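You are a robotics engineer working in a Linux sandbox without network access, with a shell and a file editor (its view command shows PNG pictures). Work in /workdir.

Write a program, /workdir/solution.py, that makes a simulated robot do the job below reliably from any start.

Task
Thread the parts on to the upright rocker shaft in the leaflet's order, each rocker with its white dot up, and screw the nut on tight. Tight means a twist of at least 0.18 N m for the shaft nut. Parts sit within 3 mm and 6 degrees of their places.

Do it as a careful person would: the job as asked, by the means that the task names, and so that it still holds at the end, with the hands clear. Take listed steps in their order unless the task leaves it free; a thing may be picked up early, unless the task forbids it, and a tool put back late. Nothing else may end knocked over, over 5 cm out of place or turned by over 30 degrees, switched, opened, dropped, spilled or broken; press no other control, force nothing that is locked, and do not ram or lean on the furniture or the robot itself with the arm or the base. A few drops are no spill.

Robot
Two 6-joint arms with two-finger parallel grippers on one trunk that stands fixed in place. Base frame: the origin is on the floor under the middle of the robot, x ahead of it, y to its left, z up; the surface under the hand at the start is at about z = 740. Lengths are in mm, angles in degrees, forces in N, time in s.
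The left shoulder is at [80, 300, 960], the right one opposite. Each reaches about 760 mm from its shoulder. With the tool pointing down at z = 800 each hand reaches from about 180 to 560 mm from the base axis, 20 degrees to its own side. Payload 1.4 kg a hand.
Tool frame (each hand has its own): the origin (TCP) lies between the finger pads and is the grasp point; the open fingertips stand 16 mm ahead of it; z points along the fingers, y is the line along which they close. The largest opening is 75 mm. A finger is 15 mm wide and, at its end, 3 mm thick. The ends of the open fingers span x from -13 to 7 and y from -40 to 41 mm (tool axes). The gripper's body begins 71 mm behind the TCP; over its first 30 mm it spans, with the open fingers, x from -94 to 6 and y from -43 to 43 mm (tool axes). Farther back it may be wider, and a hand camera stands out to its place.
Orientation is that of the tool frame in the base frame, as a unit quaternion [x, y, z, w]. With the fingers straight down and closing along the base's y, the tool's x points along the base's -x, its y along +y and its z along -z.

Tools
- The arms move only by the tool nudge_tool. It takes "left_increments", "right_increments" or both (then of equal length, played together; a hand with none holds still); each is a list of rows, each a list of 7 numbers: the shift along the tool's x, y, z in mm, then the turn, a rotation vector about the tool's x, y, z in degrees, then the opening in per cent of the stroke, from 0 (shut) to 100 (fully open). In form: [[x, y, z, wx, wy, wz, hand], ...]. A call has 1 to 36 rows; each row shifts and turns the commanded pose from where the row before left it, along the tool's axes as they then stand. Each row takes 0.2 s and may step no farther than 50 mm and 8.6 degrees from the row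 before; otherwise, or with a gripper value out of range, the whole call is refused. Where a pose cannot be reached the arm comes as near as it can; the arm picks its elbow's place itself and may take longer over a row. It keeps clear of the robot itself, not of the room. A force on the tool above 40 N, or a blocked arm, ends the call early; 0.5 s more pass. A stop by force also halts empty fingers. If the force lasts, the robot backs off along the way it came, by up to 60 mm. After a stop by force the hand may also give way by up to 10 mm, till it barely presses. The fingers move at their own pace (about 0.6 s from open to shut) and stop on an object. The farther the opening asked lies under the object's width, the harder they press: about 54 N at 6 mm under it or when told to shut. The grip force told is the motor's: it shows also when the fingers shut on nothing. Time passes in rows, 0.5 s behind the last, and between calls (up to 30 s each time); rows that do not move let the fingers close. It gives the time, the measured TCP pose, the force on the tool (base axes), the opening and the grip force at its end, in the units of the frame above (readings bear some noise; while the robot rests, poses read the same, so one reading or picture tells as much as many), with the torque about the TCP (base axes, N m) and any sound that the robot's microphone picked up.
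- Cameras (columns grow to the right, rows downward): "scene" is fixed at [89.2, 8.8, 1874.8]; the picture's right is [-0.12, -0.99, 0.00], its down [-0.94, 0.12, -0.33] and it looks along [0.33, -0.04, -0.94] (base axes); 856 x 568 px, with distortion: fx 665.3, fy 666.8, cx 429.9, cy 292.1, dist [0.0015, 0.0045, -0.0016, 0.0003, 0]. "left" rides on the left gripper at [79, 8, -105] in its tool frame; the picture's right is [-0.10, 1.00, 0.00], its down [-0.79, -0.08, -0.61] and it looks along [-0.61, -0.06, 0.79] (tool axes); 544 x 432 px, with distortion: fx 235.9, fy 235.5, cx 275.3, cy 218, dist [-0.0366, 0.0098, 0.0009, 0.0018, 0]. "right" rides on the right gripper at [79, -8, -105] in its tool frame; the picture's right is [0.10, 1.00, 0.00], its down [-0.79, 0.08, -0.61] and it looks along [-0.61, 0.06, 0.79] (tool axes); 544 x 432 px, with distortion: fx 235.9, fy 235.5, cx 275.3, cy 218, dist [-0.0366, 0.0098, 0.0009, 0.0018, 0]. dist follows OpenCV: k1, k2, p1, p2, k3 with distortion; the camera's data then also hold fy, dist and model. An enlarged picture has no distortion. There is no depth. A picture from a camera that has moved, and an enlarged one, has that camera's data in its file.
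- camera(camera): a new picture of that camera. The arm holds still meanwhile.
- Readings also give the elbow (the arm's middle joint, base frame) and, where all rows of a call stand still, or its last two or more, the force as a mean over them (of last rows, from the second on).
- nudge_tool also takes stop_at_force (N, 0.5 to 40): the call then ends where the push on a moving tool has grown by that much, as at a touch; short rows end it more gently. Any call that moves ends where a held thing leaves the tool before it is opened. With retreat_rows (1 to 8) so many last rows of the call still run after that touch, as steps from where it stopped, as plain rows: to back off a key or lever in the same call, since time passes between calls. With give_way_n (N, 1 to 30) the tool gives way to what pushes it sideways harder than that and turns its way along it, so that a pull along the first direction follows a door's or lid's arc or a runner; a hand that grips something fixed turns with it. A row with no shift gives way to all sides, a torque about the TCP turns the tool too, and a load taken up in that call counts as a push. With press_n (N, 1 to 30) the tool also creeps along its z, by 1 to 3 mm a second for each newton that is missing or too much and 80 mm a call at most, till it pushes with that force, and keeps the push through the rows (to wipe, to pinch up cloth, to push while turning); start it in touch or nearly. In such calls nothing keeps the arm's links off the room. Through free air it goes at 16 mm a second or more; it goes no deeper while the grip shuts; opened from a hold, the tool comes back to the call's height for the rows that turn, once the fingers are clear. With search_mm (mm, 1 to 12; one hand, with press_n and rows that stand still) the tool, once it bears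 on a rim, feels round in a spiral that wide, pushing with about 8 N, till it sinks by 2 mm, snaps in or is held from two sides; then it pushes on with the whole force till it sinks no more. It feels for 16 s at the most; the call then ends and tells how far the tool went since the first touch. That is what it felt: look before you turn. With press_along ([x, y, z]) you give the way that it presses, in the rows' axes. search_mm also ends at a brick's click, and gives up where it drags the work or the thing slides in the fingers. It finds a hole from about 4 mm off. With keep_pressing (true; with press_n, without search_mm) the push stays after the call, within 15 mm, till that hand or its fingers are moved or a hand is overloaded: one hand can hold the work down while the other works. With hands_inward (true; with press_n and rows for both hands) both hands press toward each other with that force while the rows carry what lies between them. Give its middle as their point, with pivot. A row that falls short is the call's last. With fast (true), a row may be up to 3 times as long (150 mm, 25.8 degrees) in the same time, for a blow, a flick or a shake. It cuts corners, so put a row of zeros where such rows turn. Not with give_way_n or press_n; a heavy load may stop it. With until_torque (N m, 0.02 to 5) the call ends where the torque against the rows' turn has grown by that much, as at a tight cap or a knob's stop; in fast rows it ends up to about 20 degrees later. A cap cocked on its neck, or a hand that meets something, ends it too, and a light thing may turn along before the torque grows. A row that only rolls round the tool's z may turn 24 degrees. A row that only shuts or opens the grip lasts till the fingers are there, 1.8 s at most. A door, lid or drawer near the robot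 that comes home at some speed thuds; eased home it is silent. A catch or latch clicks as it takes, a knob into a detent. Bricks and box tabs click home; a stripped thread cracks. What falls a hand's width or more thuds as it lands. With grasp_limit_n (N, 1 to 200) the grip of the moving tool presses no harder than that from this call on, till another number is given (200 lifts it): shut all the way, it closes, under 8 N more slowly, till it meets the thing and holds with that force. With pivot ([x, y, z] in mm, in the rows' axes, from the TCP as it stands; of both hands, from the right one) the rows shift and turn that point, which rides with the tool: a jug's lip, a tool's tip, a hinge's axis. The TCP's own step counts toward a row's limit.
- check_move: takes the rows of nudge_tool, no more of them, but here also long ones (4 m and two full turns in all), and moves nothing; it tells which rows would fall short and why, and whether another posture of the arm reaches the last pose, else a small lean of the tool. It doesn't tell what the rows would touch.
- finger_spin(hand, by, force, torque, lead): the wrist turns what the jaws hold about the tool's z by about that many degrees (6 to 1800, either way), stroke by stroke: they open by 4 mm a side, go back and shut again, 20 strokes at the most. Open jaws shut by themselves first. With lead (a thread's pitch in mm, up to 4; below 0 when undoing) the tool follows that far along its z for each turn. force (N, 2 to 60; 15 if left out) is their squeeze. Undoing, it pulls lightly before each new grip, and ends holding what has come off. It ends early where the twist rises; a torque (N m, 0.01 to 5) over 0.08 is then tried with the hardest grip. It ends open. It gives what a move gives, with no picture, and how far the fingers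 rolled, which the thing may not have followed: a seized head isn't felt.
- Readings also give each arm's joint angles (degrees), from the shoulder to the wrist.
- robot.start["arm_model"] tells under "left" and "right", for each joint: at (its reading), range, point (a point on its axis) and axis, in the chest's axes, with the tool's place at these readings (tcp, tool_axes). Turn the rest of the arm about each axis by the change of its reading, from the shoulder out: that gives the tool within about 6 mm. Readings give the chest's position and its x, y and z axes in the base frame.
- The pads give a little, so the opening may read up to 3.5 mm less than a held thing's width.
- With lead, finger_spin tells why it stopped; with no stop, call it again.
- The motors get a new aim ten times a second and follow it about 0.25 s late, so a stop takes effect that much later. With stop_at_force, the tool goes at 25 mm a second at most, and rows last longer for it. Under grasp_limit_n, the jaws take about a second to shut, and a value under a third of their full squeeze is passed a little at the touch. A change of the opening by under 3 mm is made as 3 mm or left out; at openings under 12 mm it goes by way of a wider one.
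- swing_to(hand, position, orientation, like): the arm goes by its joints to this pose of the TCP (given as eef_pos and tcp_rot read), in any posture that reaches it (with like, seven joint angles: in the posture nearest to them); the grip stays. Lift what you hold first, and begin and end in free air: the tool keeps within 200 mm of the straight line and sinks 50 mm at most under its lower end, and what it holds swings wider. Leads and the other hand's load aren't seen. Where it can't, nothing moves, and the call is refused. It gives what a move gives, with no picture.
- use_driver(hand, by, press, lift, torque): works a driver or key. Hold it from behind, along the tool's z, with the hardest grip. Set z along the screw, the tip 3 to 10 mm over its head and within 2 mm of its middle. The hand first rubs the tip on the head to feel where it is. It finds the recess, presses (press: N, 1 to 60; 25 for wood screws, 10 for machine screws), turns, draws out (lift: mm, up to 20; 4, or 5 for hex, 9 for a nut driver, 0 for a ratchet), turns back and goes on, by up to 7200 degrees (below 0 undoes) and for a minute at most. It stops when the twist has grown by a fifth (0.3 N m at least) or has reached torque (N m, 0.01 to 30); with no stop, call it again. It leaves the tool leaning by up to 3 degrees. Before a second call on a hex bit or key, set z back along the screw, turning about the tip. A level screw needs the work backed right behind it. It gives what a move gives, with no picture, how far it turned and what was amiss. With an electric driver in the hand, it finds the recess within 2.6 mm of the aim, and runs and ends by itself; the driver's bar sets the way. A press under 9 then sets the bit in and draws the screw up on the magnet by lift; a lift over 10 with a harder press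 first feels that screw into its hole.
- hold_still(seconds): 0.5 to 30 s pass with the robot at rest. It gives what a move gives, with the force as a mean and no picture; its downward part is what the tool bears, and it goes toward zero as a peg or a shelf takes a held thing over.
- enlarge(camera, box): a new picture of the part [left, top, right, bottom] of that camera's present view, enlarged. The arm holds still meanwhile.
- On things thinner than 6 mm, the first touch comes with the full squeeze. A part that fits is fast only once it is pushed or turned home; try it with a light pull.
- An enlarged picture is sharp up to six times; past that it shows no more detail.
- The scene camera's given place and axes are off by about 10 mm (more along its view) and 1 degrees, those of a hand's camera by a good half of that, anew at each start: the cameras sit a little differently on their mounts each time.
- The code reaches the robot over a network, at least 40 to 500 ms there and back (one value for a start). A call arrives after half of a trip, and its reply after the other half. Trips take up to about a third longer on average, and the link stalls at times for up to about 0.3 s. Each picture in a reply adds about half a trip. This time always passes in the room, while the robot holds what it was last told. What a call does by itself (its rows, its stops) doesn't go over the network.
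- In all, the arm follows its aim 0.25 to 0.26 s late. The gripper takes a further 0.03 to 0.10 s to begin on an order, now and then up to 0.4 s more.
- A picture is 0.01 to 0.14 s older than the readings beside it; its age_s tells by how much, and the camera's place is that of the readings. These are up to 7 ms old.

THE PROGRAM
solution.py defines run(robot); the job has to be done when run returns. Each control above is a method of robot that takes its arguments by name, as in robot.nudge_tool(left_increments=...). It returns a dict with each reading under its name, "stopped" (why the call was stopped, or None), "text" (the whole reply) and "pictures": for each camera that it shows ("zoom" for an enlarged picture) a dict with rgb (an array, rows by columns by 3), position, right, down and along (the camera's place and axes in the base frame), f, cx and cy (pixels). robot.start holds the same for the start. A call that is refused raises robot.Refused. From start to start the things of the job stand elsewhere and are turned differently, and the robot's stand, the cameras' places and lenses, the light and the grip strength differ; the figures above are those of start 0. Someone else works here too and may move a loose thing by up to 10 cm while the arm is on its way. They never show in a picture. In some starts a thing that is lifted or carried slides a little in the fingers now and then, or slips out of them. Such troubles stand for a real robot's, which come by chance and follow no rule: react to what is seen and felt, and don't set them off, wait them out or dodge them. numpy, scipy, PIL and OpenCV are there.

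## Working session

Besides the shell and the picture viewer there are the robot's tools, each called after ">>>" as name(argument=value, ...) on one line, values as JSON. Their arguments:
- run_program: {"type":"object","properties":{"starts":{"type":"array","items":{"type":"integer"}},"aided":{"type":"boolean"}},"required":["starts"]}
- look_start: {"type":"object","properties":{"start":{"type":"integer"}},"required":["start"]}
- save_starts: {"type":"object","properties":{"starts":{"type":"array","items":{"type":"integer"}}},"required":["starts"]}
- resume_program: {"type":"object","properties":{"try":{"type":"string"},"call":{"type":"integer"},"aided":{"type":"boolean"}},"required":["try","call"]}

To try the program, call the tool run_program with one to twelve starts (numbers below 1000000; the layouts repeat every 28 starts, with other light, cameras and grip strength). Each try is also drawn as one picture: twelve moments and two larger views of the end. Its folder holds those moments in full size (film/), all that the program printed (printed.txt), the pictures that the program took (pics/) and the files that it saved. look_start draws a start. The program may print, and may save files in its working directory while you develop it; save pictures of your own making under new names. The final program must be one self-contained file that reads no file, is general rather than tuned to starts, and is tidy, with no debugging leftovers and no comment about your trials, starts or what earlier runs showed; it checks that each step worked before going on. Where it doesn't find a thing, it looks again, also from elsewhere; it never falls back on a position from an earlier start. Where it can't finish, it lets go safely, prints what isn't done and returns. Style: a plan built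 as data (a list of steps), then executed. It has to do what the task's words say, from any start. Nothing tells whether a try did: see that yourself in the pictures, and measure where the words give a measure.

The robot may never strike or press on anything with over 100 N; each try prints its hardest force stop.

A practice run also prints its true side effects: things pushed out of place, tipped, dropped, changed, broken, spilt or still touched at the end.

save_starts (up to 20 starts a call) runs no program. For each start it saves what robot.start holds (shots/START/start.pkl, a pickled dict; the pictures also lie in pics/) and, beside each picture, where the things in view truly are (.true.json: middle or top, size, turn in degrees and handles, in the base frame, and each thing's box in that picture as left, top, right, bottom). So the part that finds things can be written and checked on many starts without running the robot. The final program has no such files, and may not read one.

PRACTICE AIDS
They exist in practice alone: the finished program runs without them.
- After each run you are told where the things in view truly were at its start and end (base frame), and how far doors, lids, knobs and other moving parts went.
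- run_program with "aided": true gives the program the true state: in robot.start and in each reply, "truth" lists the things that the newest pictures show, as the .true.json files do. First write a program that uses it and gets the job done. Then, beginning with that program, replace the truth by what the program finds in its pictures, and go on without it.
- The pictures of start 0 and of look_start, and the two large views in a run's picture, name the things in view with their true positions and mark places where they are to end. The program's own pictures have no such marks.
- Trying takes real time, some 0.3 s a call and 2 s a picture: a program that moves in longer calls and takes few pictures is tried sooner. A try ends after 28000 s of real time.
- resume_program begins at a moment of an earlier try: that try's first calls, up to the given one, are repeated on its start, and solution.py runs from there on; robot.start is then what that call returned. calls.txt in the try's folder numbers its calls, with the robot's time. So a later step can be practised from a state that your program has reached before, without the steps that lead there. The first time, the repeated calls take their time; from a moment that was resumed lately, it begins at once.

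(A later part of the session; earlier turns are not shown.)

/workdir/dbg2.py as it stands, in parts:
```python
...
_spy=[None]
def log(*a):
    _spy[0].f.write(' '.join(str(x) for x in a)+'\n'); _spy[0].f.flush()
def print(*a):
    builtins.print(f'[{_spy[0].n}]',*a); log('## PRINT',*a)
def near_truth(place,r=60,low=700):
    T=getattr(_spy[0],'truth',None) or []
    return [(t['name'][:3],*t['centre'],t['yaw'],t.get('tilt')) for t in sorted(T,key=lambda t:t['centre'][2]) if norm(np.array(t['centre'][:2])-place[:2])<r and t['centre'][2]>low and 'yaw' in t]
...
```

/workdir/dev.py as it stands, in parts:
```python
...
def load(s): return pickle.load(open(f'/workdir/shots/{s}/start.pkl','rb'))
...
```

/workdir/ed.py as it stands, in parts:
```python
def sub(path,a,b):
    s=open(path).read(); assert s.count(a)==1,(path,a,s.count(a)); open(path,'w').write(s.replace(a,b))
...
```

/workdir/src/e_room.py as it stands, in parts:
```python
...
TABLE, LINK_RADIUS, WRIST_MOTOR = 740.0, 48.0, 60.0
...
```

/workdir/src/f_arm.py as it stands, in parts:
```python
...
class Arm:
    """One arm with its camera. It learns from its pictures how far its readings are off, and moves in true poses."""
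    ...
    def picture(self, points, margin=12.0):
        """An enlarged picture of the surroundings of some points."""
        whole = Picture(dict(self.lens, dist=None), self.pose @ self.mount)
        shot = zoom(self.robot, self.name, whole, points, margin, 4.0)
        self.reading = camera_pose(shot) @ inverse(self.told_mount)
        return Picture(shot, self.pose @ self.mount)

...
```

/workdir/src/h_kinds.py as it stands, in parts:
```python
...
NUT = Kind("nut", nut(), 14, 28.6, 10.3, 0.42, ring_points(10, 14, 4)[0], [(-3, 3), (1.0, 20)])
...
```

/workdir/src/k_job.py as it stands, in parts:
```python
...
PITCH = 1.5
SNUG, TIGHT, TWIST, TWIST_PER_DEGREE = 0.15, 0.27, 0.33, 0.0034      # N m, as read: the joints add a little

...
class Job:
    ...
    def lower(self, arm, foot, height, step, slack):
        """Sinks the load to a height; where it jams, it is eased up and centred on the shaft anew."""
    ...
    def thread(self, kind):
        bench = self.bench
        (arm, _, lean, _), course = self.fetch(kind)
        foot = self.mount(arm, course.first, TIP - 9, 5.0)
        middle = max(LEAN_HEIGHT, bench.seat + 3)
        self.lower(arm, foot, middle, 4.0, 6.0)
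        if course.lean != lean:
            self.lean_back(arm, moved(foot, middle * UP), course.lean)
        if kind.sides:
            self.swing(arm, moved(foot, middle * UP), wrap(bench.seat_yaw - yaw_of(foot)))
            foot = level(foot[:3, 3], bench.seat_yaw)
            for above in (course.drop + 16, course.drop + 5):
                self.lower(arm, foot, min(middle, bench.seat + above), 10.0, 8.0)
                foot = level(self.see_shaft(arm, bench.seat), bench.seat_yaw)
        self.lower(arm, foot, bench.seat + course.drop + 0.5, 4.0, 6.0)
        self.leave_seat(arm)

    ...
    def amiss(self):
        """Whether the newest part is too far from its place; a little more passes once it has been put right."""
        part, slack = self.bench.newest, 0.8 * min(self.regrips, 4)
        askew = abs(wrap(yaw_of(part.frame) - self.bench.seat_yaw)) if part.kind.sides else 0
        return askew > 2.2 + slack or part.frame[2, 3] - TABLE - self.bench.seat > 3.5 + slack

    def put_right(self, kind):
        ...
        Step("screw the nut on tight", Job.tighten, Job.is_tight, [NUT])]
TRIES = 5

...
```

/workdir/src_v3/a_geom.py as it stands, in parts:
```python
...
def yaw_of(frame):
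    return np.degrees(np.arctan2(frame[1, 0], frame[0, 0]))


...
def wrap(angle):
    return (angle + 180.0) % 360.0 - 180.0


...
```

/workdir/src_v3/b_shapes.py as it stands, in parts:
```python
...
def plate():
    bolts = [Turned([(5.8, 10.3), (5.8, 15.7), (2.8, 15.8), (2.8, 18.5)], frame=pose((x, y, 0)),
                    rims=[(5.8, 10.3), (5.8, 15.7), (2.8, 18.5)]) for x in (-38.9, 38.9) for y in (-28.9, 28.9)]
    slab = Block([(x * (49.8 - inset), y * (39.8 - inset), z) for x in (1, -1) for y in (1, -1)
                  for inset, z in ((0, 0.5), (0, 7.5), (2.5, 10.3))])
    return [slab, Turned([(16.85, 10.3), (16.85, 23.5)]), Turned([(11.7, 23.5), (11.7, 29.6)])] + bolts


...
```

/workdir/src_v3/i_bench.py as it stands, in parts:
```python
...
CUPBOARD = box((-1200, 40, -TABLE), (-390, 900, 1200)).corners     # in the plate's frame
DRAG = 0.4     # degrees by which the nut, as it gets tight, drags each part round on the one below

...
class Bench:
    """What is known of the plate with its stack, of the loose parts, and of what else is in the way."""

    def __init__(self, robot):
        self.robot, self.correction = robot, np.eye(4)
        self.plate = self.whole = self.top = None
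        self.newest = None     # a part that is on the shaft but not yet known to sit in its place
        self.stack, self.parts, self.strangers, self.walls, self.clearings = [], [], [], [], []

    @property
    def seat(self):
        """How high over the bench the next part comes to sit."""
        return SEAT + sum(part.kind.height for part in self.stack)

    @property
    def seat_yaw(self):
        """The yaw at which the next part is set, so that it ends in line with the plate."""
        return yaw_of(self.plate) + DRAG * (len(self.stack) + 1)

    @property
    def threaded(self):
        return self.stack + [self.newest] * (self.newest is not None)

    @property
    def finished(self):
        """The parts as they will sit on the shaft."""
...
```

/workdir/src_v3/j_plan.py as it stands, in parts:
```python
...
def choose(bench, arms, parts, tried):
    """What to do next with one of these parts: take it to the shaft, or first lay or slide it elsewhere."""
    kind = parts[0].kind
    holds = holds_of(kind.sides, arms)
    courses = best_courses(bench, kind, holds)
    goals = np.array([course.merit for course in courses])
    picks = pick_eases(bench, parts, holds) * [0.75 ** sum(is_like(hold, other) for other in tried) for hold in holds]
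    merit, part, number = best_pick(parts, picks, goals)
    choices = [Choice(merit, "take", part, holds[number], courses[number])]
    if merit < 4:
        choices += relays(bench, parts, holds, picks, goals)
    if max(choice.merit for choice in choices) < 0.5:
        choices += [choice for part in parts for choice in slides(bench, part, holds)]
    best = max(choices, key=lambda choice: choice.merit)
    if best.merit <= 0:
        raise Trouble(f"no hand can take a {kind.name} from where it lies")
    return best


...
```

```bash
cd /workdir && grep -l "PRINT" runs/02[6-9]*/log.txt runs/03*/log.txt | while read f; do echo $f; grep "PRINT" $f | grep -v cpu | cut -c1-170; done
```

```text
runs/026_start2/log.txt
## PRINT start the nut on its thread: no nut is to be seen
## PRINT start the nut on its thread: no nut is to be seen
## PRINT start the nut on its thread: no nut is to be seen
## PRINT start the nut on its thread: no nut is to be seen
## PRINT Not done start the nut on its thread
runs/027_start2/log.txt
runs/028_start2/log.txt
runs/029_start0/log.txt
runs/029_start23/log.txt
## PRINT thread on a blue inlet rocker: the blue inlet rocker is not where it lay
## PRINT thread on a blue inlet rocker: no blue inlet rocker is to be seen
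## PRINT thread on a blue inlet rocker: no blue inlet rocker is to be seen
## PRINT thread on a blue inlet rocker: no blue inlet rocker is to be seen
## PRINT thread on a blue inlet rocker: no blue inlet rocker is to be seen
## PRINT Not done: thread on a blue inlet rocker, set the blue inlet rocker in its place, thread on a pedestal, set the pedestal in its place, thread on a red exhaust roc
runs/029_start4/log.txt
## PRINT thread on a blue inlet rocker: the blue inlet rocker is not where it lay
## PRINT thread on a red exhaust rocker: the right hand was stopped: stopped in row 5 (right hand): the held thing left the tool; the commanded pose is now the measured o
## PRINT thread on a blue inlet rocker: there is no free way for the left hand
## PRINT thread on a blue inlet rocker: there is no free way for the left hand
## PRINT withdraw: there is no free way for the left hand
## PRINT thread on a pedestal: there is no free way for the left hand
## PRINT thread on a pedestal: there is no free way for the left hand
## PRINT thread on a pedestal: there is no free way for the left hand
## PRINT thread on a red exhaust rocker: the shaft is not to be made out
## PRINT start the nut on its thread: no nut is to be seen
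## PRINT start the nut on its thread: no nut is to be seen
## PRINT start the nut on its thread: no nut is to be seen
## PRINT start the nut on its thread: no nut is to be seen
## PRINT start the nut on its thread: no nut is to be seen
## PRINT Not done: start the nut on its thread, screw the nut on tight
runs/029_start5/log.txt
## PRINT thread on a pedestal: the left hand was stopped: stopped in row 4 (left hand): the arm was blocked; the commanded pose is now the measured one
## PRINT thread on a pedestal: the left hand was stopped: stopped in row 4 (left hand): the arm was blocked; the commanded pose is now the measured one
## PRINT thread on a pedestal: the left hand does not get to its place
## PRINT thread on a pedestal: the left hand was stopped: stopped in row 3 (left hand): the arm was blocked; the commanded pose is now the measured one
## PRINT thread on a pedestal: the left hand was stopped: stopped in row 12 (left hand): the arm was blocked; the commanded pose is now the measured one
## PRINT Not done: thread on a pedestal, set the pedestal in its place, thread on a red exhaust rocker, set the red exhaust rocker in its place, thread on a collar, set t
runs/030_start11/log.txt
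## PRINT set the blue inlet rocker in its place: the blue inlet rocker is not to be made out on the shaft
## PRINT thread on a blue inlet rocker: there is no free way for the left hand
runs/030_start21/log.txt
## PRINT thread on a blue inlet rocker: the left hand was stopped: stopped in row 7 (left hand): the held thing left the tool; the commanded pose is now the measured one
## PRINT thread on a collar: the collar is not where it lay
## PRINT start the nut on its thread: the nut is not where it lay
runs/030_start23/log.txt
## PRINT thread on a blue inlet rocker: the right hand does not get to its place
runs/030_start3/log.txt
## PRINT thread on a pedestal: the pedestal is not where it lay
runs/030_start4/log.txt
## PRINT thread on a red exhaust rocker: the left hand was stopped: stopped in row 20 (left hand): the held thing left the tool; the commanded pose is now the measured on
runs/030_start5/log.txt
## PRINT thread on a spring: the spring is not where it lay
## PRINT thread on a spring: the spring does not go down the shaft
## PRINT thread on a blue inlet rocker: there is no free way for the right hand
## PRINT thread on a collar: the shaft is not to be made out
runs/031_start57/log.txt
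## PRINT make room round the shaft: there is no free way for the left hand
## PRINT make room round the shaft: there is no free way for the left hand
runs/031_start62/log.txt
runs/031_start63/log.txt
## PRINT thread on a blue inlet rocker: the blue inlet rocker is not to be made out in the hand
## PRINT thread on a pedestal: the right hand was stopped: stopped in row 7 (right hand): the held thing left the tool; the commanded pose is now the measured one
runs/031_start64/log.txt
runs/031_start65/log.txt
runs/031_start69/log.txt
## PRINT thread on a pedestal: the pedestal is not where it lay
runs/031_start71/log.txt
## PRINT thread on a blue inlet rocker: the blue inlet rocker is not where it lay
## PRINT thread on a blue inlet rocker: the left hand was stopped: stopped in row 2 (left hand): the force on the tool passed its limit at 40 N (the readings are from aft
## PRINT thread on a pedestal: the pedestal lies otherwise than it did
## PRINT withdraw: there is no free way for the left hand
## PRINT thread on a pedestal: the pedestal lies otherwise than it did
## PRINT thread on a pedestal: the pedestal lies otherwise than it did
runs/031_start73/log.txt
runs/032_start64/log.txt
runs/033_start63/log.txt
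```

```bash
cd /workdir && for r in 029_start4 030_start21 030_start4 031_start63; do echo == $r; grep -B4 -A1 "stop=.*left the tool" runs/$r/log.txt | cut -c1-210; done
```

```text
== 029_start4
   > come_down miss [-0.1 -0.6  1.7 -0.  -0.1 -0.1] free 32
148 t304.8 right rows2 g64 {} pos[569.3, -171.1, 763.0] o47.4 gf0.1 F[4.9, 2.5, -1.6] T[0.06, 0.05, 0.0] heard=None stop=None
   > come_down miss [-0.9  0.5 -1.1 -0.1  0.1 -0. ] free 32
149 t305.9 right rows1 g0 {'grasp_limit_n': 200} pos[569.4, -171.1, 763.0] o24.1 gf57.8 F[4.0, 2.4, 0.4] T[0.05, 0.07, -0.02] heard=None stop=None
150 t307.9 right rows6 g0 {} pos[569.3, -171.1, 813.5] o0.0 gf44.1 F[0.1, 0.5, -0.3] T[-0.01, 0.03, 0.01] heard=None stop=stopped in row 5 (right hand): the held thing left the tool; the commanded pose is now t
# extra {'stopped in row 5 (right hand)': 'the held thing left the tool; the commanded pose is now the measured one'}
== 030_start21
   > come_down miss [-0.2  0.  -0.4 -0.3  0.1  0.1] free 51
391 t928.5 left rows1 g0 {'grasp_limit_n': 200} pos[272.5, -83.4, 764.7] o24.0 gf51.1 F[0.7, -0.6, 1.8] T[0.12, -0.06, 0.01] heard=None stop=None
392 t930.9 left rows7 g0 {} pos[272.4, -80.5, 817.5] o24.0 gf50.9 F[0.8, -1.4, -3.8] T[-0.08, -0.06, -0.03] heard=None stop=None
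   > pick miss [ 0.7 -2.2  2.4 -0.5 -0.4 -0.1] free 53
393 t933.5 left rows16 g0 {} pos[350.2, -38.5, 969.3] o0.0 gf27.2 F[-1.1, -1.1, -1.6] T[-0.01, -0.08, 0.02] heard=thud stop=stopped in row 7 (left hand): the held thing left the tool; the commanded pose is now 
   > mount miss [53.9 82.2 50.7  2.2  0.2 -9.1] free 16
== 030_start4
   > come_down miss [-1.1  1.4 -0.1  0.3  0.2  0. ] free 18
439 t915.1 left rows1 g0 {'grasp_limit_n': 200} pos[274.3, 110.3, 760.7] o23.7 gf58.2 F[-1.2, 2.1, 0.9] T[0.04, 0.03, -0.03] heard=None stop=None
440 t917.2 left rows7 g0 {} pos[274.4, 111.6, 814.5] o23.7 gf58.3 F[0.4, 0.8, -3.7] T[-0.01, -0.01, 0.01] heard=None stop=None
   > pick miss [ 0.5 -1.3  1.3 -0.2 -0.1 -0.2] free 18
441 t922.2 left rows29 g0 {} pos[353.0, 224.8, 871.8] o0.0 gf42.0 F[-0.8, -0.8, 2.8] T[-0.04, 0.06, -0.05] heard=thud stop=stopped in row 20 (left hand): the held thing left the tool; the commanded pose is now 
   > lay_down miss [ 30.2  31.2 -57.   -0.2   1.3  73.8] free 9
== 031_start63
# fit d118 come_down q0.90 d [ 0.2 -0.3  0.  -0.  -0.  -0. ] 
428 t862.1 right rows3 g64 {} pos[386.5, -321.4, 765.8] o47.8 gf0.1 F[-0.6, 0.0, 1.9] T[0.06, 0.01, 0.03] heard=None stop=None
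   > come_down miss [-0.8  0.  -0.7 -0.   0.1  0.3] free 19
429 t863.6 right rows1 g0 {'grasp_limit_n': 200} pos[385.8, -321.3, 764.9] o25.5 gf60.4 F[-0.8, 0.9, 1.1] T[-0.02, 0.02, 0.0] heard=None stop=None
430 t865.5 right rows7 g0 {} pos[385.4, -321.9, 820.9] o0.0 gf30.8 F[-0.1, 0.4, -3.3] T[0.0, -0.07, -0.02] heard=None stop=stopped in row 7 (right hand): the held thing left the tool; the commanded pose is now 
   > pick miss [ 0.9  0.7 -0.8  0.  -0.2  0.2] free 19
```

```bash
cd /workdir && cp -r src src_v4 && python3 - <<'E'
from ed import *
sub('src/k_job.py',"SNUG, TIGHT, TWIST, TWIST_PER_DEGREE = 0.15, 0.27, 0.33, 0.0034 ","SNUG, TIGHT, TWIST, TWIST_PER_DEGREE = 0.15, 0.27, 0.40, 0.0027 ")
sub('src/k_job.py',"""            for above in (course.drop + 16, course.drop + 5):
                self.lower(arm, foot, min(middle, bench.seat + above), 10.0, 8.0)""","""            for above, step in ((16, 10.0), (5, 4.0)):
                self.lower(arm, foot, min(middle, bench.seat + course.drop + above), step, 8.0)""")
sub('src/k_job.py',"TRIES = 5","TRIES = 8")
sub('src/j_plan.py',"[0.75 ** sum(is_like","[0.5 ** sum(is_like")
E
cat >> dbg2.py <<'E'
_wring=Arm.wring
def wring(self,poses,limit):
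    T=near_truth(poses[0][:3,3],45,930); r=_wring(self,poses,limit)
    if r>=SNUG:
        log('## WRING',len(poses),limit,r,'gf',_spy[0].rec[-1][3][self.name+'_gripper_force'],'before',[(t[0],t[4]) for t in T])
    return r
Arm.wring=wring
_lg=Job.let_go
def let_go(self,arm,opening):
    nut=arm.load is not None and arm.load.kind is NUT and self.twist>=SNUG
    _lg(arm,opening)
    if nut:
        arm.picture(self.bench.newest.corners,60); log('## AFTER',[(t[0],t[4]) for t in near_truth(self.bench.plate[:3,3],45,930)])
Job.let_go=let_go
E
./resume.sh 031_start64 29
```

```text
resume 031_start64 call 476
```

>>> resume_program(try="031_start64", call=476, aided=true)

```text
start 64: the program ran to its end; ended at 1268 s after 102 calls; force stops 0; side effects: none; picture: runs/034_start64/film.png
truly, at the start (base frame, mm): inlet rocker middle [261.0, 205.0, 747.0], turned 115.0 degrees; shaft pedestal middle [472.0, 262.0, 749.0], turned -10.0 degrees; exhaust rocker middle [414.0, -214.0, 747.0], turned -35.0 degrees; spacer spring middle [335.0, 227.0, 750.0], turned -108.0 degrees; inlet rocker middle [303.0, 315.0, 747.0], turned -32.0 degrees; shaft pedestal middle [556.0, -57.0, 749.0], turned 3.0 degrees; exhaust rocker middle [564.0, 59.0, 747.0], turned 118.0 degrees; spacer spring middle [298.0, 81.0, 750.0], turned 140.0 degrees; inlet rocker middle [397.0, -40.0, 747.0], turned -142.0 degrees; shaft pedestal middle [394.0, 335.0, 749.0], turned -38.0 degrees; exhaust rocker middle [506.0, 159.0, 747.0], turned 109.0 degrees; end collar middle [430.0, 201.0, 744.0], turned 180.0 degrees; shaft nut middle [293.0, -19.0, 747.0], turned 100.0 degrees; new nozzle middle [435.0, -280.0, 767.0], turned 90.0 degrees; new spacer middle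 [345.0, -280.0, 746.0], turned 90.0 degrees; rusty spacer middle [535.0, -280.0, 746.0], turned 90.0 degrees
truly, at the end (base frame, mm): inlet rocker middle [406.0, 88.0, 909.0], turned -92.0 degrees; shaft pedestal middle [396.0, 90.0, 859.0], turned -92.0 degrees; exhaust rocker middle [406.0, 86.0, 809.0], turned -89.0 degrees; spacer spring middle [405.0, 90.0, 892.0], turned -123.0 degrees; inlet rocker middle [406.0, 88.0, 843.0], turned -91.0 degrees; shaft pedestal middle [396.0, 91.0, 924.0], turned -93.0 degrees; exhaust rocker middle [406.0, 86.0, 875.0], turned -93.0 degrees; spacer spring middle [405.0, 89.0, 826.0], turned 117.0 degrees; inlet rocker middle [406.0, 88.0, 777.0], turned -89.0 degrees; shaft pedestal middle [395.0, 90.0, 793.0], turned -90.0 degrees; exhaust rocker middle [406.0, 86.0, 940.0], turned -93.0 degrees; end collar middle [406.0, 90.0, 951.0], turned 109.0 degrees; shaft nut middle [405.0, 90.0, 962.0], turned 77.0 degrees; new spacer middle [345.0, -280.0, 746.0], turned 90.0 degrees; scrap tray middle [405.0, -700.0, 755.0], turned -90.0 degrees; right spares cupboard door middle [479.0, 738.0, 920.0], turned to 0.0 degrees (shut 0.0, open 105.0)
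truly, parts that move: right spares cupboard door turns from 0 (shut) to 105 (open) degrees: 0 at the start, 0 to 0 on the way, 0 at the end
[578] cpu 2
```

```bash
cd /workdir && grep -E "WRING|AFTER|PRINT|## stack" runs/034_start64/log.txt | cut -c1-250; tail -12 runs/034_start64/log.txt | cut -c1-220
```

```text
## WRING 16 0.15 0.15 gf 50.4 before [('exh', -86.0), ('end', 117.0), ('sha', -136.0)]
## AFTER [('exh', -88.0), ('end', 114.0), ('sha', 161.0)]
## WRING 12 None 0.38 gf 50.2 before [('exh', -88.0), ('end', 114.0), ('sha', 161.0)]
## AFTER [('exh', -93.0), ('end', 109.0), ('sha', 77.0)]
## stack nut [ 0.3 -4.7] truth [('inl', 777.0, -89.0, 0), ('sha', 793.0, -90.0, 0), ('exh', 809.0, -89.0, 0), ('spa', 826.0, 117.0, 0), ('inl', 843.0, -91.0, 0), ('sha', 859.0, -92.0, 0), ('exh', 875.0, -93.0, 0), ('spa', 892.0, -123.0, 0), ('inl', 9
## PRINT cpu 2
573 t1258.7 left rows1 g64 {} pos[402.5, 93.6, 981.8] o48.4 gf0.1 F[-2.4, -1.1, -0.4] T[0.02, 0.01, 0.1] heard=None stop=None
574 enlarge {'camera': 'left', 'box': [130, 80, 421, 311]}
## AFTER [('exh', -93.0), ('end', 109.0), ('sha', 77.0)]
575 t1261.1 left rows7 g64 {} pos[384.3, 132.6, 1015.5] o48.4 gf0.0 F[0.1, -0.6, -2.5] T[0.03, -0.03, -0.02] heard=None stop=None
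   > tighten miss [-0.2 -1.3  1.2 -0.1  0.1 -0.4] free 42
576 t1267.3 left rows27 g64 {} pos[92.5, 540.4, 1016.5] o48.4 gf0.1 F[0.8, -0.6, -2.7] T[0.03, 0.0, -0.06] heard=None stop=None
   > park miss [ 1.5  0.6 -0.   0.   0.3 -0.1] free 18
577 camera {'camera': 'scene'}
578 enlarge {'camera': 'scene', 'box': [351, 211, 494, 305]}
# best d007 find_on_shaft q0.91 [407.1  87.6 955.9] yaw -94.4 tilt 0.1
## stack nut [ 0.3 -4.7] truth [('inl', 777.0, -89.0, 0), ('sha', 793.0, -90.0, 0), ('exh', 809.0, -89.0, 0), ('spa', 826.0, 117.0, 0), ('inl', 843.0, -91.0, 0), ('sha', 859.0, -92.0, 0), ('exh', 875.0, -93.0, 0), ('spa'
## PRINT cpu 2
```

```bash
cd /workdir && cat > st1.py <<'E'
import re,glob,sys,ast,numpy as np
from collections import defaultdict
E=defaultdict(list); M=defaultdict(list)
for d in sorted(sum([glob.glob(f'runs/{p}*') for p in sys.argv[1:]],[])):
    base=-135 if int(d.split('start')[1])%28==23 else -90
    out=[];last=None
    for l in open(d+'/log.txt'):
        m=re.match(r'## STEP (\d+)',l)
        if m: step=int(m[1])
        m=re.match(r'## stack (.*?) \[\s*(\S+)\s+(\S+)\s*\] truth (.*)',l)
        if m and ('rocker' in m[1] or 'ped' in m[1]):
            T=ast.literal_eval(m[4]); n=(step-4)//2+1
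            if len(T)<n: continue
            t=T[n-1][2]-base; me=float(m[3])
            out.append(f"{n}:{me:.1f}/{t:.0f}")
            M[m[1]].append(me-t)
            if step%2==0: E[n].append(t)
    print(d[5:],' '.join(out))
for k,v in M.items(): print(k,np.mean(v).round(2),np.std(v).round(2))
for k,v in sorted(E.items()): print(k,np.median(v),np.round(v).astype(int))
E
python3 st1.py 030 031
```

```text
030_start11 1:5.0/6 1:5.5/6 1:1.1/1 2:1.0/1 3:3.2/3 5:2.4/2 6:2.5/2 7:4.2/4 9:4.0/4 10:3.7/4 11:4.4/4
030_start21 1:0.4/1 2:0.8/1 3:1.0/1 5:0.5/1 9:5.4/6 10:4.1/4 11:4.1/4
030_start23 1:1.3/2 2:0.2/1 3:1.5/2 5:6.8/8 5:2.3/3 6:2.0/3 7:3.1/4 9:4.0/5 10:3.5/4 11:1.2/2 11:2.6/3
030_start3 1:-0.6/-1 2:1.2/1 3:2.9/2 5:0.6/0 6:2.9/2 7:2.7/2 9:4.4/4 10:-1.6/-2 10:3.8/3 11:4.8/4
030_start4 1:0.6/1 2:1.6/2 3:0.2/0 5:2.8/3 6:1.9/2 7:2.6/3 9:4.1/4 10:4.2/4 11:4.5/5
030_start5 1:-1.5/-1 2:-0.2/0 3:3.7/4 3:1.5/2 5:1.9/2 6:2.6/2 7:3.7/4 9:3.8/4 10:4.1/4 11:4.9/5
031_start57 1:3.1/3 1:-1.5/-1 2:1.2/1 3:1.5/2 5:3.3/3 6:-1.3/-1 6:1.4/2 7:3.0/3 9:4.6/5 10:4.5/5 11:4.0/4
031_start62 1:0.4/1 2:0.2/0 3:0.6/1 5:2.0/2 6:2.0/2 7:2.3/2 9:3.2/3 10:3.9/4 11:4.1/4
031_start63 1:2.1/2 2:0.8/1 3:0.8/1 5:1.9/2 6:2.2/2 7:3.1/3 9:9.2/9 9:6.8/7 9:8.0/8 9:3.9/4 10:4.1/4 11:5.5/6
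031_start64 1:0.6/1 2:0.4/1 3:2.1/2 5:2.1/2 6:2.1/2 7:1.6/2 9:3.9/4 10:3.8/4 11:4.0/4
031_start65 1:0.3/0 2:0.3/0 3:1.4/2 5:2.1/2 6:2.4/2 7:3.9/4 9:3.6/4 10:3.8/4 11:5.6/6
031_start69 1:2.0/2 2:4.9/5 2:0.2/0 3:-0.1/0 5:2.4/2 6:3.1/3 7:3.0/3 9:-6.0/-6 9:5.2/5 10:4.0/4 11:4.8/5
031_start71 1:2.0/2 2:0.4/0 3:0.7/1 5:1.8/2 6:2.7/3 7:2.8/3 9:3.7/4 10:3.6/4 11:4.7/5
031_start73 1:1.3/1 2:1.3/1 3:2.8/3 5:3.3/3 6:-1.8/-2 6:3.2/3 7:3.8/4 9:4.5/5 10:4.4/4 11:5.1/5
blue inlet rocker -0.15 0.4
pedestal 0.0 0.39
red exhaust rocker -0.12 0.38
1 1.0 [ 6  1  2 -1  1 -1  3  1  2  1  0  2  2  1]
2 1.0 [1 1 1 1 2 0 1 0 1 1 0 5 0 1]
3 2.0 [3 1 2 2 0 4 2 1 1 2 2 0 1 3]
5 2.0 [2 1 8 0 3 2 3 2 2 2 2 2 2 3]
6 2.0 [ 2  3  2  2  2 -1  2  2  2  2  3  3 -2]
7 3.0 [4 4 2 3 4 3 2 3 2 4 3 3 4]
9 4.0 [ 4  6  5  4  4  4  5  3  9  4  4 -6  4  5]
10 4.0 [ 4  4  4 -2  4  4  5  4  4  4  4  4  4  4]
11 4.5 [4 4 2 4 5 5 4 4 6 4 6 5 5 5]
```

```bash
cd /workdir && python3 - <<'E'
from ed import *
sub('src/i_bench.py',"DRAG = 0.4     # degrees by which the nut, as it gets tight, drags each part round on the one below",
"LEAD = 0.36     # degrees: a good half of what the nut, as it gets tight, drags each part round on the one below")
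sub('src/i_bench.py','''    @property
    def seat_yaw(self):
        """The yaw at which the next part is set, so that it ends in line with the plate."""
        return yaw_of(self.plate) + DRAG * (len(self.stack) + 1)
''','''    @property
    def lead(self):
        """How far the next part is set out of line with the plate, against the drag of the nut."""
        return LEAD * (len(self.stack) + 1)

    @property
    def seat_yaw(self):
        return yaw_of(self.plate) + self.lead
''')
sub('src/k_job.py','''        part, slack = self.bench.newest, 0.8 * min(self.regrips, 4)
        askew = abs(wrap(yaw_of(part.frame) - self.bench.seat_yaw)) if part.kind.sides else 0
        return askew > 2.2 + slack or part.frame[2, 3] - TABLE - self.bench.seat > 3.5 + slack
''','''        bench, part, slack = self.bench, self.bench.newest, 0.5 * self.regrips
        askew = abs(wrap(yaw_of(part.frame) - bench.seat_yaw)) if part.kind.sides else 0
        return askew > min(2.5, 5.5 - bench.lead) + slack or part.frame[2, 3] - TABLE - bench.seat > 3.5 + slack
''')
E
./build.sh dbg
```

```text
(no output)
```

>>> run_program(starts=[86,94,96,98,100,102,103,104], aided=true)

```text
start 86: the program ran to its end; ended at 1327 s after 605 calls; force stops 0; side effects: none; picture: runs/035_start86/film.png
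truly, at the start (base frame, mm): inlet rocker middle [512.0, 92.0, 747.0], turned 135.0 degrees; shaft pedestal middle [320.0, 188.0, 749.0], turned -82.0 degrees; exhaust rocker middle [274.0, -207.0, 747.0], turned 136.0 degrees; spacer spring middle [309.0, 36.0, 750.0], turned -92.0 degrees; inlet rocker middle [639.0, 214.0, 747.0], turned -34.0 degrees; shaft pedestal middle [296.0, -109.0, 749.0], turned 145.0 degrees; exhaust rocker middle [454.0, -214.0, 747.0], turned -167.0 degrees; spacer spring middle [291.0, 265.0, 750.0], turned -9.0 degrees; inlet rocker middle [500.0, -68.0, 747.0], turned 6.0 degrees; shaft pedestal middle [429.0, 177.0, 749.0], turned 31.0 degrees; exhaust rocker middle [534.0, -235.0, 747.0], turned -89.0 degrees; end collar middle [500.0, -15.0, 744.0], turned -62.0 degrees; shaft nut middle [579.0, 0.0, 747.0], turned -127.0 degrees; new nozzle middle [435.0, -330.0, 767.0], turned 90.0 degrees; new spacer middle [345.0, -330.0, 746.0], turned 90.0 degrees; rusty spacer middle [535.0, -330.0, 746.0], turned 90.0 degrees
truly, at the end (base frame, mm): inlet rocker middle [406.0, 38.0, 909.0], turned -93.0 degrees; shaft pedestal middle [396.0, 40.0, 793.0], turned -90.0 degrees; exhaust rocker middle [405.0, 35.0, 875.0], turned -91.0 degrees; inlet rocker middle [405.0, 38.0, 777.0], turned -89.0 degrees; shaft pedestal middle [396.0, 40.0, 859.0], turned -92.0 degrees; exhaust rocker middle [406.0, 36.0, 809.0], turned -89.0 degrees; spacer spring middle [406.0, 40.0, 892.0], turned -66.0 degrees; inlet rocker middle [406.0, 38.0, 843.0], turned -91.0 degrees; shaft pedestal middle [396.0, 40.0, 924.0], turned -93.0 degrees; exhaust rocker middle [406.0, 36.0, 940.0], turned -93.0 degrees; end collar middle [405.0, 40.0,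 951.0], turned -80.0 degrees; shaft nut middle [405.0, 40.0, 962.0], turned -168.0 degrees; new spacer middle [345.0, -330.0, 746.0], turned 90.0 degrees; right spares cupboard door middle [479.0, 688.0, 920.0], turned to 0.0 degrees (shut 0.0, open 105.0)
truly, parts that move: right spares cupboard door turns from 0 (shut) to 105 (open) degrees: 0 at the start, 0 to 0 on the way, 0 at the end
[171] thread on a blue inlet rocker: the blue inlet rocker is not where it lay
[172] withdraw: there is no free way for the left hand
[173] withdraw: there is no free way for the left hand
[174] withdraw: there is no free way for the left hand
[605] cpu 216

start 94: the program ran to its end; ended at 1130 s after 562 calls; force stops 0; side effects: none; picture: runs/035_start94/film.png
truly, at the start (base frame, mm): inlet rocker middle [508.0, 92.0, 747.0], turned 22.0 degrees; shaft pedestal middle [382.0, 257.0, 749.0], turned -105.0 degrees; exhaust rocker middle [343.0, -222.0, 747.0], turned -54.0 degrees; spacer spring middle [262.0, -182.0, 750.0], turned -114.0 degrees; inlet rocker middle [618.0, 252.0, 747.0], turned 80.0 degrees; shaft pedestal middle [448.0, -141.0, 749.0], turned -173.0 degrees; exhaust rocker middle [318.0, -74.0, 747.0], turned 179.0 degrees; spacer spring middle [321.0, 97.0, 750.0], turned -11.0 degrees; inlet rocker middle [309.0, 167.0, 747.0], turned 20.0 degrees; shaft pedestal middle [548.0, 260.0, 749.0], turned -169.0 degrees; exhaust rocker middle [529.0, 163.0, 747.0], turned 180.0 degrees; end collar middle [521.0, -28.0, 744.0], turned -42.0 degrees; shaft nut middle [531.0, -127.0, 747.0], turned 172.0 degrees; new nozzle middle [435.0, -330.0, 767.0], turned 90.0 degrees; new spacer middle [345.0, -330.0, 746.0], turned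 90.0 degrees; rusty spacer middle [535.0, -330.0, 746.0], turned 90.0 degrees
truly, at the end (base frame, mm): inlet rocker middle [405.0, 37.0, 777.0], turned -89.0 degrees; shaft pedestal middle [396.0, 40.0, 793.0], turned -90.0 degrees; exhaust rocker middle [406.0, 36.0, 809.0], turned -90.0 degrees; inlet rocker middle [406.0, 37.0, 909.0], turned -92.0 degrees; shaft pedestal middle [396.0, 40.0, 925.0], turned -93.0 degrees; exhaust rocker middle [406.0, 36.0, 875.0], turned -91.0 degrees; spacer spring middle [405.0, 40.0, 826.0], turned -39.0 degrees; inlet rocker middle [405.0, 38.0, 843.0], turned -91.0 degrees; shaft pedestal middle [396.0, 40.0, 859.0], turned -91.0 degrees; exhaust rocker middle [406.0, 36.0, 941.0], turned -92.0 degrees; end collar middle [405.0, 40.0, 951.0], turned -67.0 degrees; shaft nut middle [405.0, 40.0, 962.0], turned 170.0 degrees; new spacer middle [345.0, -330.0, 746.0], turned 90.0 degrees; right spares cupboard door middle [479.0, 688.0, 920.0], turned to 0.0 degrees (shut 0.0, open 105.0); scrap tray middle [405.0, -750.0, 755.0], turned -90.0 degrees
truly, parts that move: right spares cupboard door turns from 0 (shut) to 105 (open) degrees: 0 at the start, 0 to 0 on the way, 0 at the end
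[562] cpu 145

start 96: the program ran to its end; ended at 1336 s after 664 calls; force stops 0; side effects: none; picture: runs/035_start96/film.png
truly, at the start (base frame, mm): inlet rocker middle [543.0, -93.0, 747.0], turned 30.0 degrees; shaft pedestal middle [558.0, 104.0, 749.0], turned 171.0 degrees; exhaust rocker middle [327.0, -83.0, 747.0], turned -66.0 degrees; spacer spring middle [249.0, 66.0, 750.0], turned -31.0 degrees; inlet rocker middle [443.0, 102.0, 747.0], turned -75.0 degrees; shaft pedestal middle [489.0, -304.0, 749.0], turned 135.0 degrees; exhaust rocker middle [339.0, -335.0, 747.0], turned 25.0 degrees; spacer spring middle [254.0, -44.0, 750.0], turned 167.0 degrees; inlet rocker middle [381.0, 158.0, 747.0], turned 102.0 degrees; shaft pedestal middle [302.0, 148.0, 749.0], turned -118.0 degrees; exhaust rocker middle [348.0, -179.0, 747.0], turned -163.0 degrees; end collar middle [481.0, -26.0, 744.0], turned -41.0 degrees; shaft nut middle [577.0, -237.0, 747.0], turned -178.0 degrees; new nozzle middle [435.0, -430.0, 767.0], turned 90.0 degrees; new spacer middle [345.0, -430.0, 746.0], turned 90.0 degrees; sooty nozzle middle [545.0, -510.0, 767.0], turned 90.0 degrees
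truly, at the end (base frame, mm): inlet rocker middle [405.0, -63.0, 777.0], turned -89.0 degrees; shaft pedestal middle [396.0, -60.0, 925.0], turned -94.0 degrees; exhaust rocker middle [406.0, -64.0, 809.0], turned -90.0 degrees; spacer spring middle [406.0, -60.0, 826.0], turned -120.0 degrees; inlet rocker middle [406.0, -62.0, 909.0], turned -93.0 degrees; shaft pedestal middle [396.0, -60.0, 859.0], turned -92.0 degrees; exhaust rocker middle [406.0, -64.0, 940.0], turned -94.0 degrees; spacer spring middle [405.0, -60.0, 892.0], turned 75.0 degrees; inlet rocker middle [406.0, -62.0, 843.0], turned -92.0 degrees; shaft pedestal middle [396.0, -60.0, 793.0], turned -91.0 degrees; exhaust rocker middle [405.0, -64.0, 875.0], turned -91.0 degrees; end collar middle [406.0, -60.0, 951.0], turned -177.0 degrees; shaft nut middle [405.0, -60.0, 962.0], turned 144.0 degrees; new spacer middle [345.0, -430.0, 746.0], turned 90.0 degrees; right spares cupboard door middle [479.0, 588.0, 920.0], turned to 0.0 degrees (shut 0.0, open 105.0); new nozzle middle [435.0, -430.0, 767.0], turned 90.0 degrees
truly, parts that move: right spares cupboard door turns from 0 (shut) to 105 (open) degrees: 0 at the start, 0 to 0 on the way, 0 at the end
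[69] thread on a blue inlet rocker: the blue inlet rocker is not where it lay
[166] set the pedestal in its place: the left hand was stopped: row 4 (row 4: the arm would meet the robot's body; short by 6.0 mm and 0.0 degrees)
[664] cpu 191

start 98: the program ran to its end; ended at 1478 s after 626 calls; force stops 0; side effects: none; picture: runs/035_start98/film.png
truly, at the start (base frame, mm): inlet rocker middle [425.0, 107.0, 747.0], turned -83.0 degrees; shaft pedestal middle [337.0, 206.0, 749.0], turned -60.0 degrees; exhaust rocker middle [534.0, -205.0, 747.0], turned 90.0 degrees; spacer spring middle [344.0, -184.0, 750.0], turned -28.0 degrees; inlet rocker middle [493.0, 160.0, 747.0], turned 56.0 degrees; shaft pedestal middle [532.0, -297.0, 749.0], turned 156.0 degrees; exhaust rocker middle [469.0, -164.0, 747.0], turned 67.0 degrees; spacer spring middle [314.0, 132.0, 750.0], turned 84.0 degrees; inlet rocker middle [619.0, -191.0, 747.0], turned -81.0 degrees; shaft pedestal middle [603.0, -111.0, 749.0], turned -89.0 degrees; exhaust rocker middle [333.0, -43.0, 747.0], turned 135.0 degrees; end collar middle [427.0, -335.0, 744.0], turned 37.0 degrees; shaft nut middle [502.0, 83.0, 747.0], turned -119.0 degrees; new spacer middle [395.0, -380.0, 746.0], turned 90.0 degrees; new nozzle middle [485.0, -380.0, 767.0], turned 90.0 degrees; rusty spacer middle [585.0, -380.0, 746.0], turned 90.0 degrees
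truly, at the end (base frame, mm): inlet rocker middle [456.0, -12.0, 777.0], turned -88.0 degrees; shaft pedestal middle [446.0, -10.0, 859.0], turned -91.0 degrees; exhaust rocker middle [455.0, -14.0, 875.0], turned -91.0 degrees; spacer spring middle [455.0, -10.0, 892.0], turned -43.0 degrees; inlet rocker middle [455.0, -13.0, 843.0], turned -91.0 degrees; shaft pedestal middle [446.0, -10.0, 925.0], turned -92.0 degrees; exhaust rocker middle [456.0, -14.0, 940.0], turned -93.0 degrees; spacer spring middle [455.0, -10.0, 826.0], turned 68.0 degrees; inlet rocker middle [456.0, -13.0, 909.0], turned -92.0 degrees; shaft pedestal middle [446.0, -10.0, 793.0], turned -91.0 degrees; exhaust rocker middle [456.0, -14.0, 809.0], turned -90.0 degrees; end collar middle [455.0, -10.0, 951.0], turned -5.0 degrees; shaft nut middle [455.0, -10.0, 962.0], turned -171.0 degrees; new spacer middle [395.0, -380.0, 746.0], turned 90.0 degrees; right spares cupboard door middle [529.0, 638.0, 920.0], turned to 0.0 degrees (shut 0.0, open 105.0)
truly, parts that move: right spares cupboard door turns from 0 (shut) to 105 (open) degrees: 0 at the start, 0 to 0 on the way, 0 at the end
[149] thread on a spring: the spring is not where it lay
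[333] thread on a blue inlet rocker: there is no free way for the right hand
[334] withdraw: there is no free way for the right hand
[626] cpu 223

start 100: the program ran to its end; ended at 1379 s after 632 calls; force stops 0; side effects: none; picture: runs/035_start100/film.png
truly, at the start (base frame, mm): inlet rocker middle [336.0, 135.0, 747.0], turned -127.0 degrees; shaft pedestal middle [621.0, 261.0, 749.0], turned 135.0 degrees; exhaust rocker middle [524.0, -193.0, 747.0], turned -78.0 degrees; spacer spring middle [311.0, -90.0, 750.0], turned 113.0 degrees; inlet rocker middle [419.0, 244.0, 747.0], turned 76.0 degrees; shaft pedestal middle [301.0, 28.0, 749.0], turned 89.0 degrees; exhaust rocker middle [393.0, -87.0, 747.0], turned 46.0 degrees; spacer spring middle [530.0, -12.0, 750.0], turned 16.0 degrees; inlet rocker middle [242.0, -44.0, 747.0], turned -86.0 degrees; shaft pedestal middle [531.0, 257.0, 749.0], turned 64.0 degrees; exhaust rocker middle [483.0, 151.0, 747.0], turned -91.0 degrees; end collar middle [251.0, 214.0, 744.0], turned -56.0 degrees; shaft nut middle [577.0, -22.0, 747.0], turned 86.0 degrees; new nozzle middle [435.0, -330.0, 767.0], turned 90.0 degrees; new spacer middle [345.0, -330.0, 746.0], turned 90.0 degrees; rusty spacer middle [535.0, -330.0, 746.0], turned 90.0 degrees
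truly, at the end (base frame, mm): inlet rocker middle [405.0, 38.0, 843.0], turned -90.0 degrees; shaft pedestal middle [396.0, 41.0, 925.0], turned -93.0 degrees; exhaust rocker middle [406.0, 36.0, 875.0], turned -92.0 degrees; spacer spring middle [405.0, 40.0, 826.0], turned 110.0 degrees; inlet rocker middle [405.0, 37.0, 909.0], turned -93.0 degrees; shaft pedestal middle [396.0, 40.0, 793.0], turned -89.0 degrees; exhaust rocker middle [405.0, 36.0, 941.0], turned -93.0 degrees; spacer spring middle [405.0, 40.0, 892.0], turned 9.0 degrees; inlet rocker middle [406.0, 37.0, 777.0], turned -89.0 degrees; shaft pedestal middle [396.0, 40.0, 859.0], turned -93.0 degrees; exhaust rocker middle [406.0, 35.0, 809.0], turned -90.0 degrees; end collar middle [406.0, 40.0, 951.0], turned -130.0 degrees; shaft nut middle [405.0, 40.0, 962.0], turned 62.0 degrees; new spacer middle [345.0, -330.0, 746.0], turned 90.0 degrees; right spares cupboard door middle [479.0, 688.0, 920.0], turned to 0.0 degrees (shut 0.0, open 105.0)
truly, parts that move: right spares cupboard door turns from 0 (shut) to 105 (open) degrees: 0 at the start, 0 to 0 on the way, 0 at the end
[288] thread on a red exhaust rocker: the left hand was stopped: stopped in row 8 (left hand): the held thing left the tool; the commanded pose is now the measured one
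[632] cpu 166

start 102: the program ran to its end; ended at 1201 s after 592 calls; force stops 0; side effects: none; picture: runs/035_start102/film.png
truly, at the start (base frame, mm): inlet rocker middle [265.0, -15.0, 747.0], turned -73.0 degrees; shaft pedestal middle [333.0, 36.0, 749.0], turned -95.0 degrees; exhaust rocker middle [451.0, -147.0, 747.0], turned 10.0 degrees; spacer spring middle [347.0, 261.0, 750.0], turned 173.0 degrees; inlet rocker middle [376.0, -72.0, 747.0], turned -163.0 degrees; shaft pedestal middle [503.0, -235.0, 749.0], turned 106.0 degrees; exhaust rocker middle [351.0, -162.0, 747.0], turned 158.0 degrees; spacer spring middle [277.0, -154.0, 750.0], turned 79.0 degrees; inlet rocker middle [435.0, 156.0, 747.0], turned 129.0 degrees; shaft pedestal middle [576.0, 131.0, 749.0], turned -62.0 degrees; exhaust rocker middle [511.0, -66.0, 747.0], turned 6.0 degrees; end collar middle [341.0, 131.0, 744.0], turned -27.0 degrees; shaft nut middle [296.0, -322.0, 747.0], turned 54.0 degrees; new nozzle middle [435.0, -330.0, 767.0], turned 90.0 degrees; new spacer middle [345.0, -330.0, 746.0], turned 90.0 degrees; rusty spacer middle [535.0, -330.0, 746.0], turned 90.0 degrees
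truly, at the end (base frame, mm): inlet rocker middle [405.0, 38.0, 777.0], turned -89.0 degrees; shaft pedestal middle [396.0, 39.0, 793.0], turned -89.0 degrees; exhaust rocker middle [406.0, 36.0, 941.0], turned -91.0 degrees; spacer spring middle [405.0, 40.0, 892.0], turned 118.0 degrees; inlet rocker middle [406.0, 38.0, 843.0], turned -92.0 degrees; shaft pedestal middle [395.0, 40.0, 925.0], turned -91.0 degrees; exhaust rocker middle [406.0, 36.0, 809.0], turned -90.0 degrees; inlet rocker middle [405.0, 38.0, 909.0], turned -90.0 degrees; shaft pedestal middle [396.0, 40.0, 859.0], turned -90.0 degrees; exhaust rocker middle [406.0, 36.0, 875.0], turned -91.0 degrees; end collar middle [405.0, 40.0, 951.0], turned -65.0 degrees; shaft nut middle [405.0, 40.0, 962.0], turned 121.0 degrees; new spacer middle [345.0, -330.0, 746.0], turned 90.0 degrees; right spares cupboard door middle [479.0, 688.0, 920.0], turned to 0.0 degrees (shut 0.0, open 105.0)
truly, parts that move: right spares cupboard door turns from 0 (shut) to 105 (open) degrees: 0 at the start, 0 to 0 on the way, 0 at the end
[68] thread on a blue inlet rocker: the blue inlet rocker is not where it lay
[592] cpu 163

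start 103: the program ran to its end; ended at 1231 s after 582 calls; force stops 0; side effects: none; picture: runs/035_start103/film.png
truly, at the start (base frame, mm): inlet rocker middle [333.0, 215.0, 747.0], turned 111.0 degrees; shaft pedestal middle [507.0, -42.0, 749.0], turned 167.0 degrees; exhaust rocker middle [277.0, -132.0, 747.0], turned 20.0 degrees; spacer spring middle [515.0, 239.0, 750.0], turned -112.0 degrees; inlet rocker middle [275.0, 40.0, 747.0], turned 163.0 degrees; shaft pedestal middle [334.0, -44.0, 749.0], turned 29.0 degrees; exhaust rocker middle [488.0, -176.0, 747.0], turned -8.0 degrees; spacer spring middle [445.0, -71.0, 750.0], turned 63.0 degrees; inlet rocker middle [576.0, 76.0, 747.0], turned -153.0 degrees; shaft pedestal middle [597.0, 237.0, 749.0], turned -110.0 degrees; exhaust rocker middle [373.0, -264.0, 747.0], turned -84.0 degrees; end collar middle [513.0, 150.0, 744.0], turned -167.0 degrees; shaft nut middle [349.0, 112.0, 747.0], turned 23.0 degrees; new nozzle middle [435.0, -330.0, 767.0], turned 90.0 degrees; new spacer middle [345.0, -330.0, 746.0], turned 90.0 degrees; rusty spacer middle [535.0, -330.0, 746.0], turned 90.0 degrees
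truly, at the end (base frame, mm): inlet rocker middle [405.0, 38.0, 843.0], turned -92.0 degrees; shaft pedestal middle [396.0, 40.0, 925.0], turned -92.0 degrees; exhaust rocker middle [406.0, 36.0, 941.0], turned -91.0 degrees; spacer spring middle [405.0, 39.0, 826.0], turned 171.0 degrees; inlet rocker middle [406.0, 38.0, 909.0], turned -91.0 degrees; shaft pedestal middle [396.0, 40.0, 859.0], turned -91.0 degrees; exhaust rocker middle [406.0, 36.0, 875.0], turned -91.0 degrees; spacer spring middle [406.0, 40.0, 892.0], turned 54.0 degrees; inlet rocker middle [406.0, 38.0, 777.0], turned -89.0 degrees; shaft pedestal middle [396.0, 40.0, 793.0], turned -90.0 degrees; exhaust rocker middle [406.0, 36.0, 809.0], turned -90.0 degrees; end collar middle [405.0, 40.0, 952.0], turned 121.0 degrees; shaft nut middle [405.0, 40.0, 962.0], turned -23.0 degrees; new spacer middle [345.0, -330.0, 746.0], turned 90.0 degrees; right spares cupboard door middle [479.0, 688.0, 920.0], turned to 0.0 degrees (shut 0.0, open 105.0)
truly, parts that move: right spares cupboard door turns from 0 (shut) to 105 (open) degrees: 0 at the start, 0 to 0 on the way, 0 at the end
[582] cpu 168

start 104: the program ran to its end; ended at 1490 s after 621 calls; force stops 0; side effects: none; picture: runs/035_start104/film.png
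truly, at the start (base frame, mm): inlet rocker middle [587.0, 188.0, 747.0], turned 167.0 degrees; shaft pedestal middle [279.0, 219.0, 749.0], turned 83.0 degrees; exhaust rocker middle [348.0, -124.0, 747.0], turned -4.0 degrees; spacer spring middle [509.0, 222.0, 750.0], turned -155.0 degrees; inlet rocker middle [302.0, 75.0, 747.0], turned -175.0 degrees; shaft pedestal middle [569.0, 58.0, 749.0], turned 137.0 degrees; exhaust rocker middle [317.0, 4.0, 747.0], turned 89.0 degrees; spacer spring middle [235.0, -127.0, 750.0], turned 90.0 degrees; inlet rocker middle [470.0, 134.0, 747.0], turned 76.0 degrees; shaft pedestal middle [496.0, -40.0, 749.0], turned -19.0 degrees; exhaust rocker middle [520.0, -123.0, 747.0], turned -19.0 degrees; end collar middle [276.0, -220.0, 744.0], turned 152.0 degrees; shaft nut middle [380.0, 127.0, 747.0], turned 63.0 degrees; new nozzle middle [435.0, -330.0, 767.0], turned 90.0 degrees; new spacer middle [345.0, -330.0, 746.0], turned 90.0 degrees; rusty spacer middle [535.0, -330.0, 746.0], turned 90.0 degrees
truly, at the end (base frame, mm): inlet rocker middle [406.0, 38.0, 909.0], turned -91.0 degrees; shaft pedestal middle [396.0, 40.0, 859.0], turned -91.0 degrees; exhaust rocker middle [405.0, 36.0, 809.0], turned -90.0 degrees; spacer spring middle [405.0, 39.0, 826.0], turned 125.0 degrees; inlet rocker middle [405.0, 38.0, 777.0], turned -89.0 degrees; shaft pedestal middle [396.0, 40.0, 925.0], turned -93.0 degrees; exhaust rocker middle [406.0, 36.0, 941.0], turned -93.0 degrees; spacer spring middle [405.0, 40.0, 892.0], turned 26.0 degrees; inlet rocker middle [405.0, 38.0, 843.0], turned -91.0 degrees; shaft pedestal middle [396.0, 40.0, 793.0], turned -89.0 degrees; exhaust rocker middle [406.0, 36.0,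 875.0], turned -91.0 degrees; end collar middle [405.0, 40.0, 951.0], turned 132.0 degrees; shaft nut middle [405.0, 40.0, 962.0], turned 27.0 degrees; new spacer middle [345.0, -330.0, 746.0], turned 90.0 degrees; right spares cupboard door middle [479.0, 688.0, 920.0], turned to 0.0 degrees (shut 0.0, open 105.0); scrap tray middle [405.0, -750.0, 755.0], turned -90.0 degrees
truly, parts that move: right spares cupboard door turns from 0 (shut) to 105 (open) degrees: 0 at the start, 0 to 0 on the way, 0 at the end
[621] cpu 206
```

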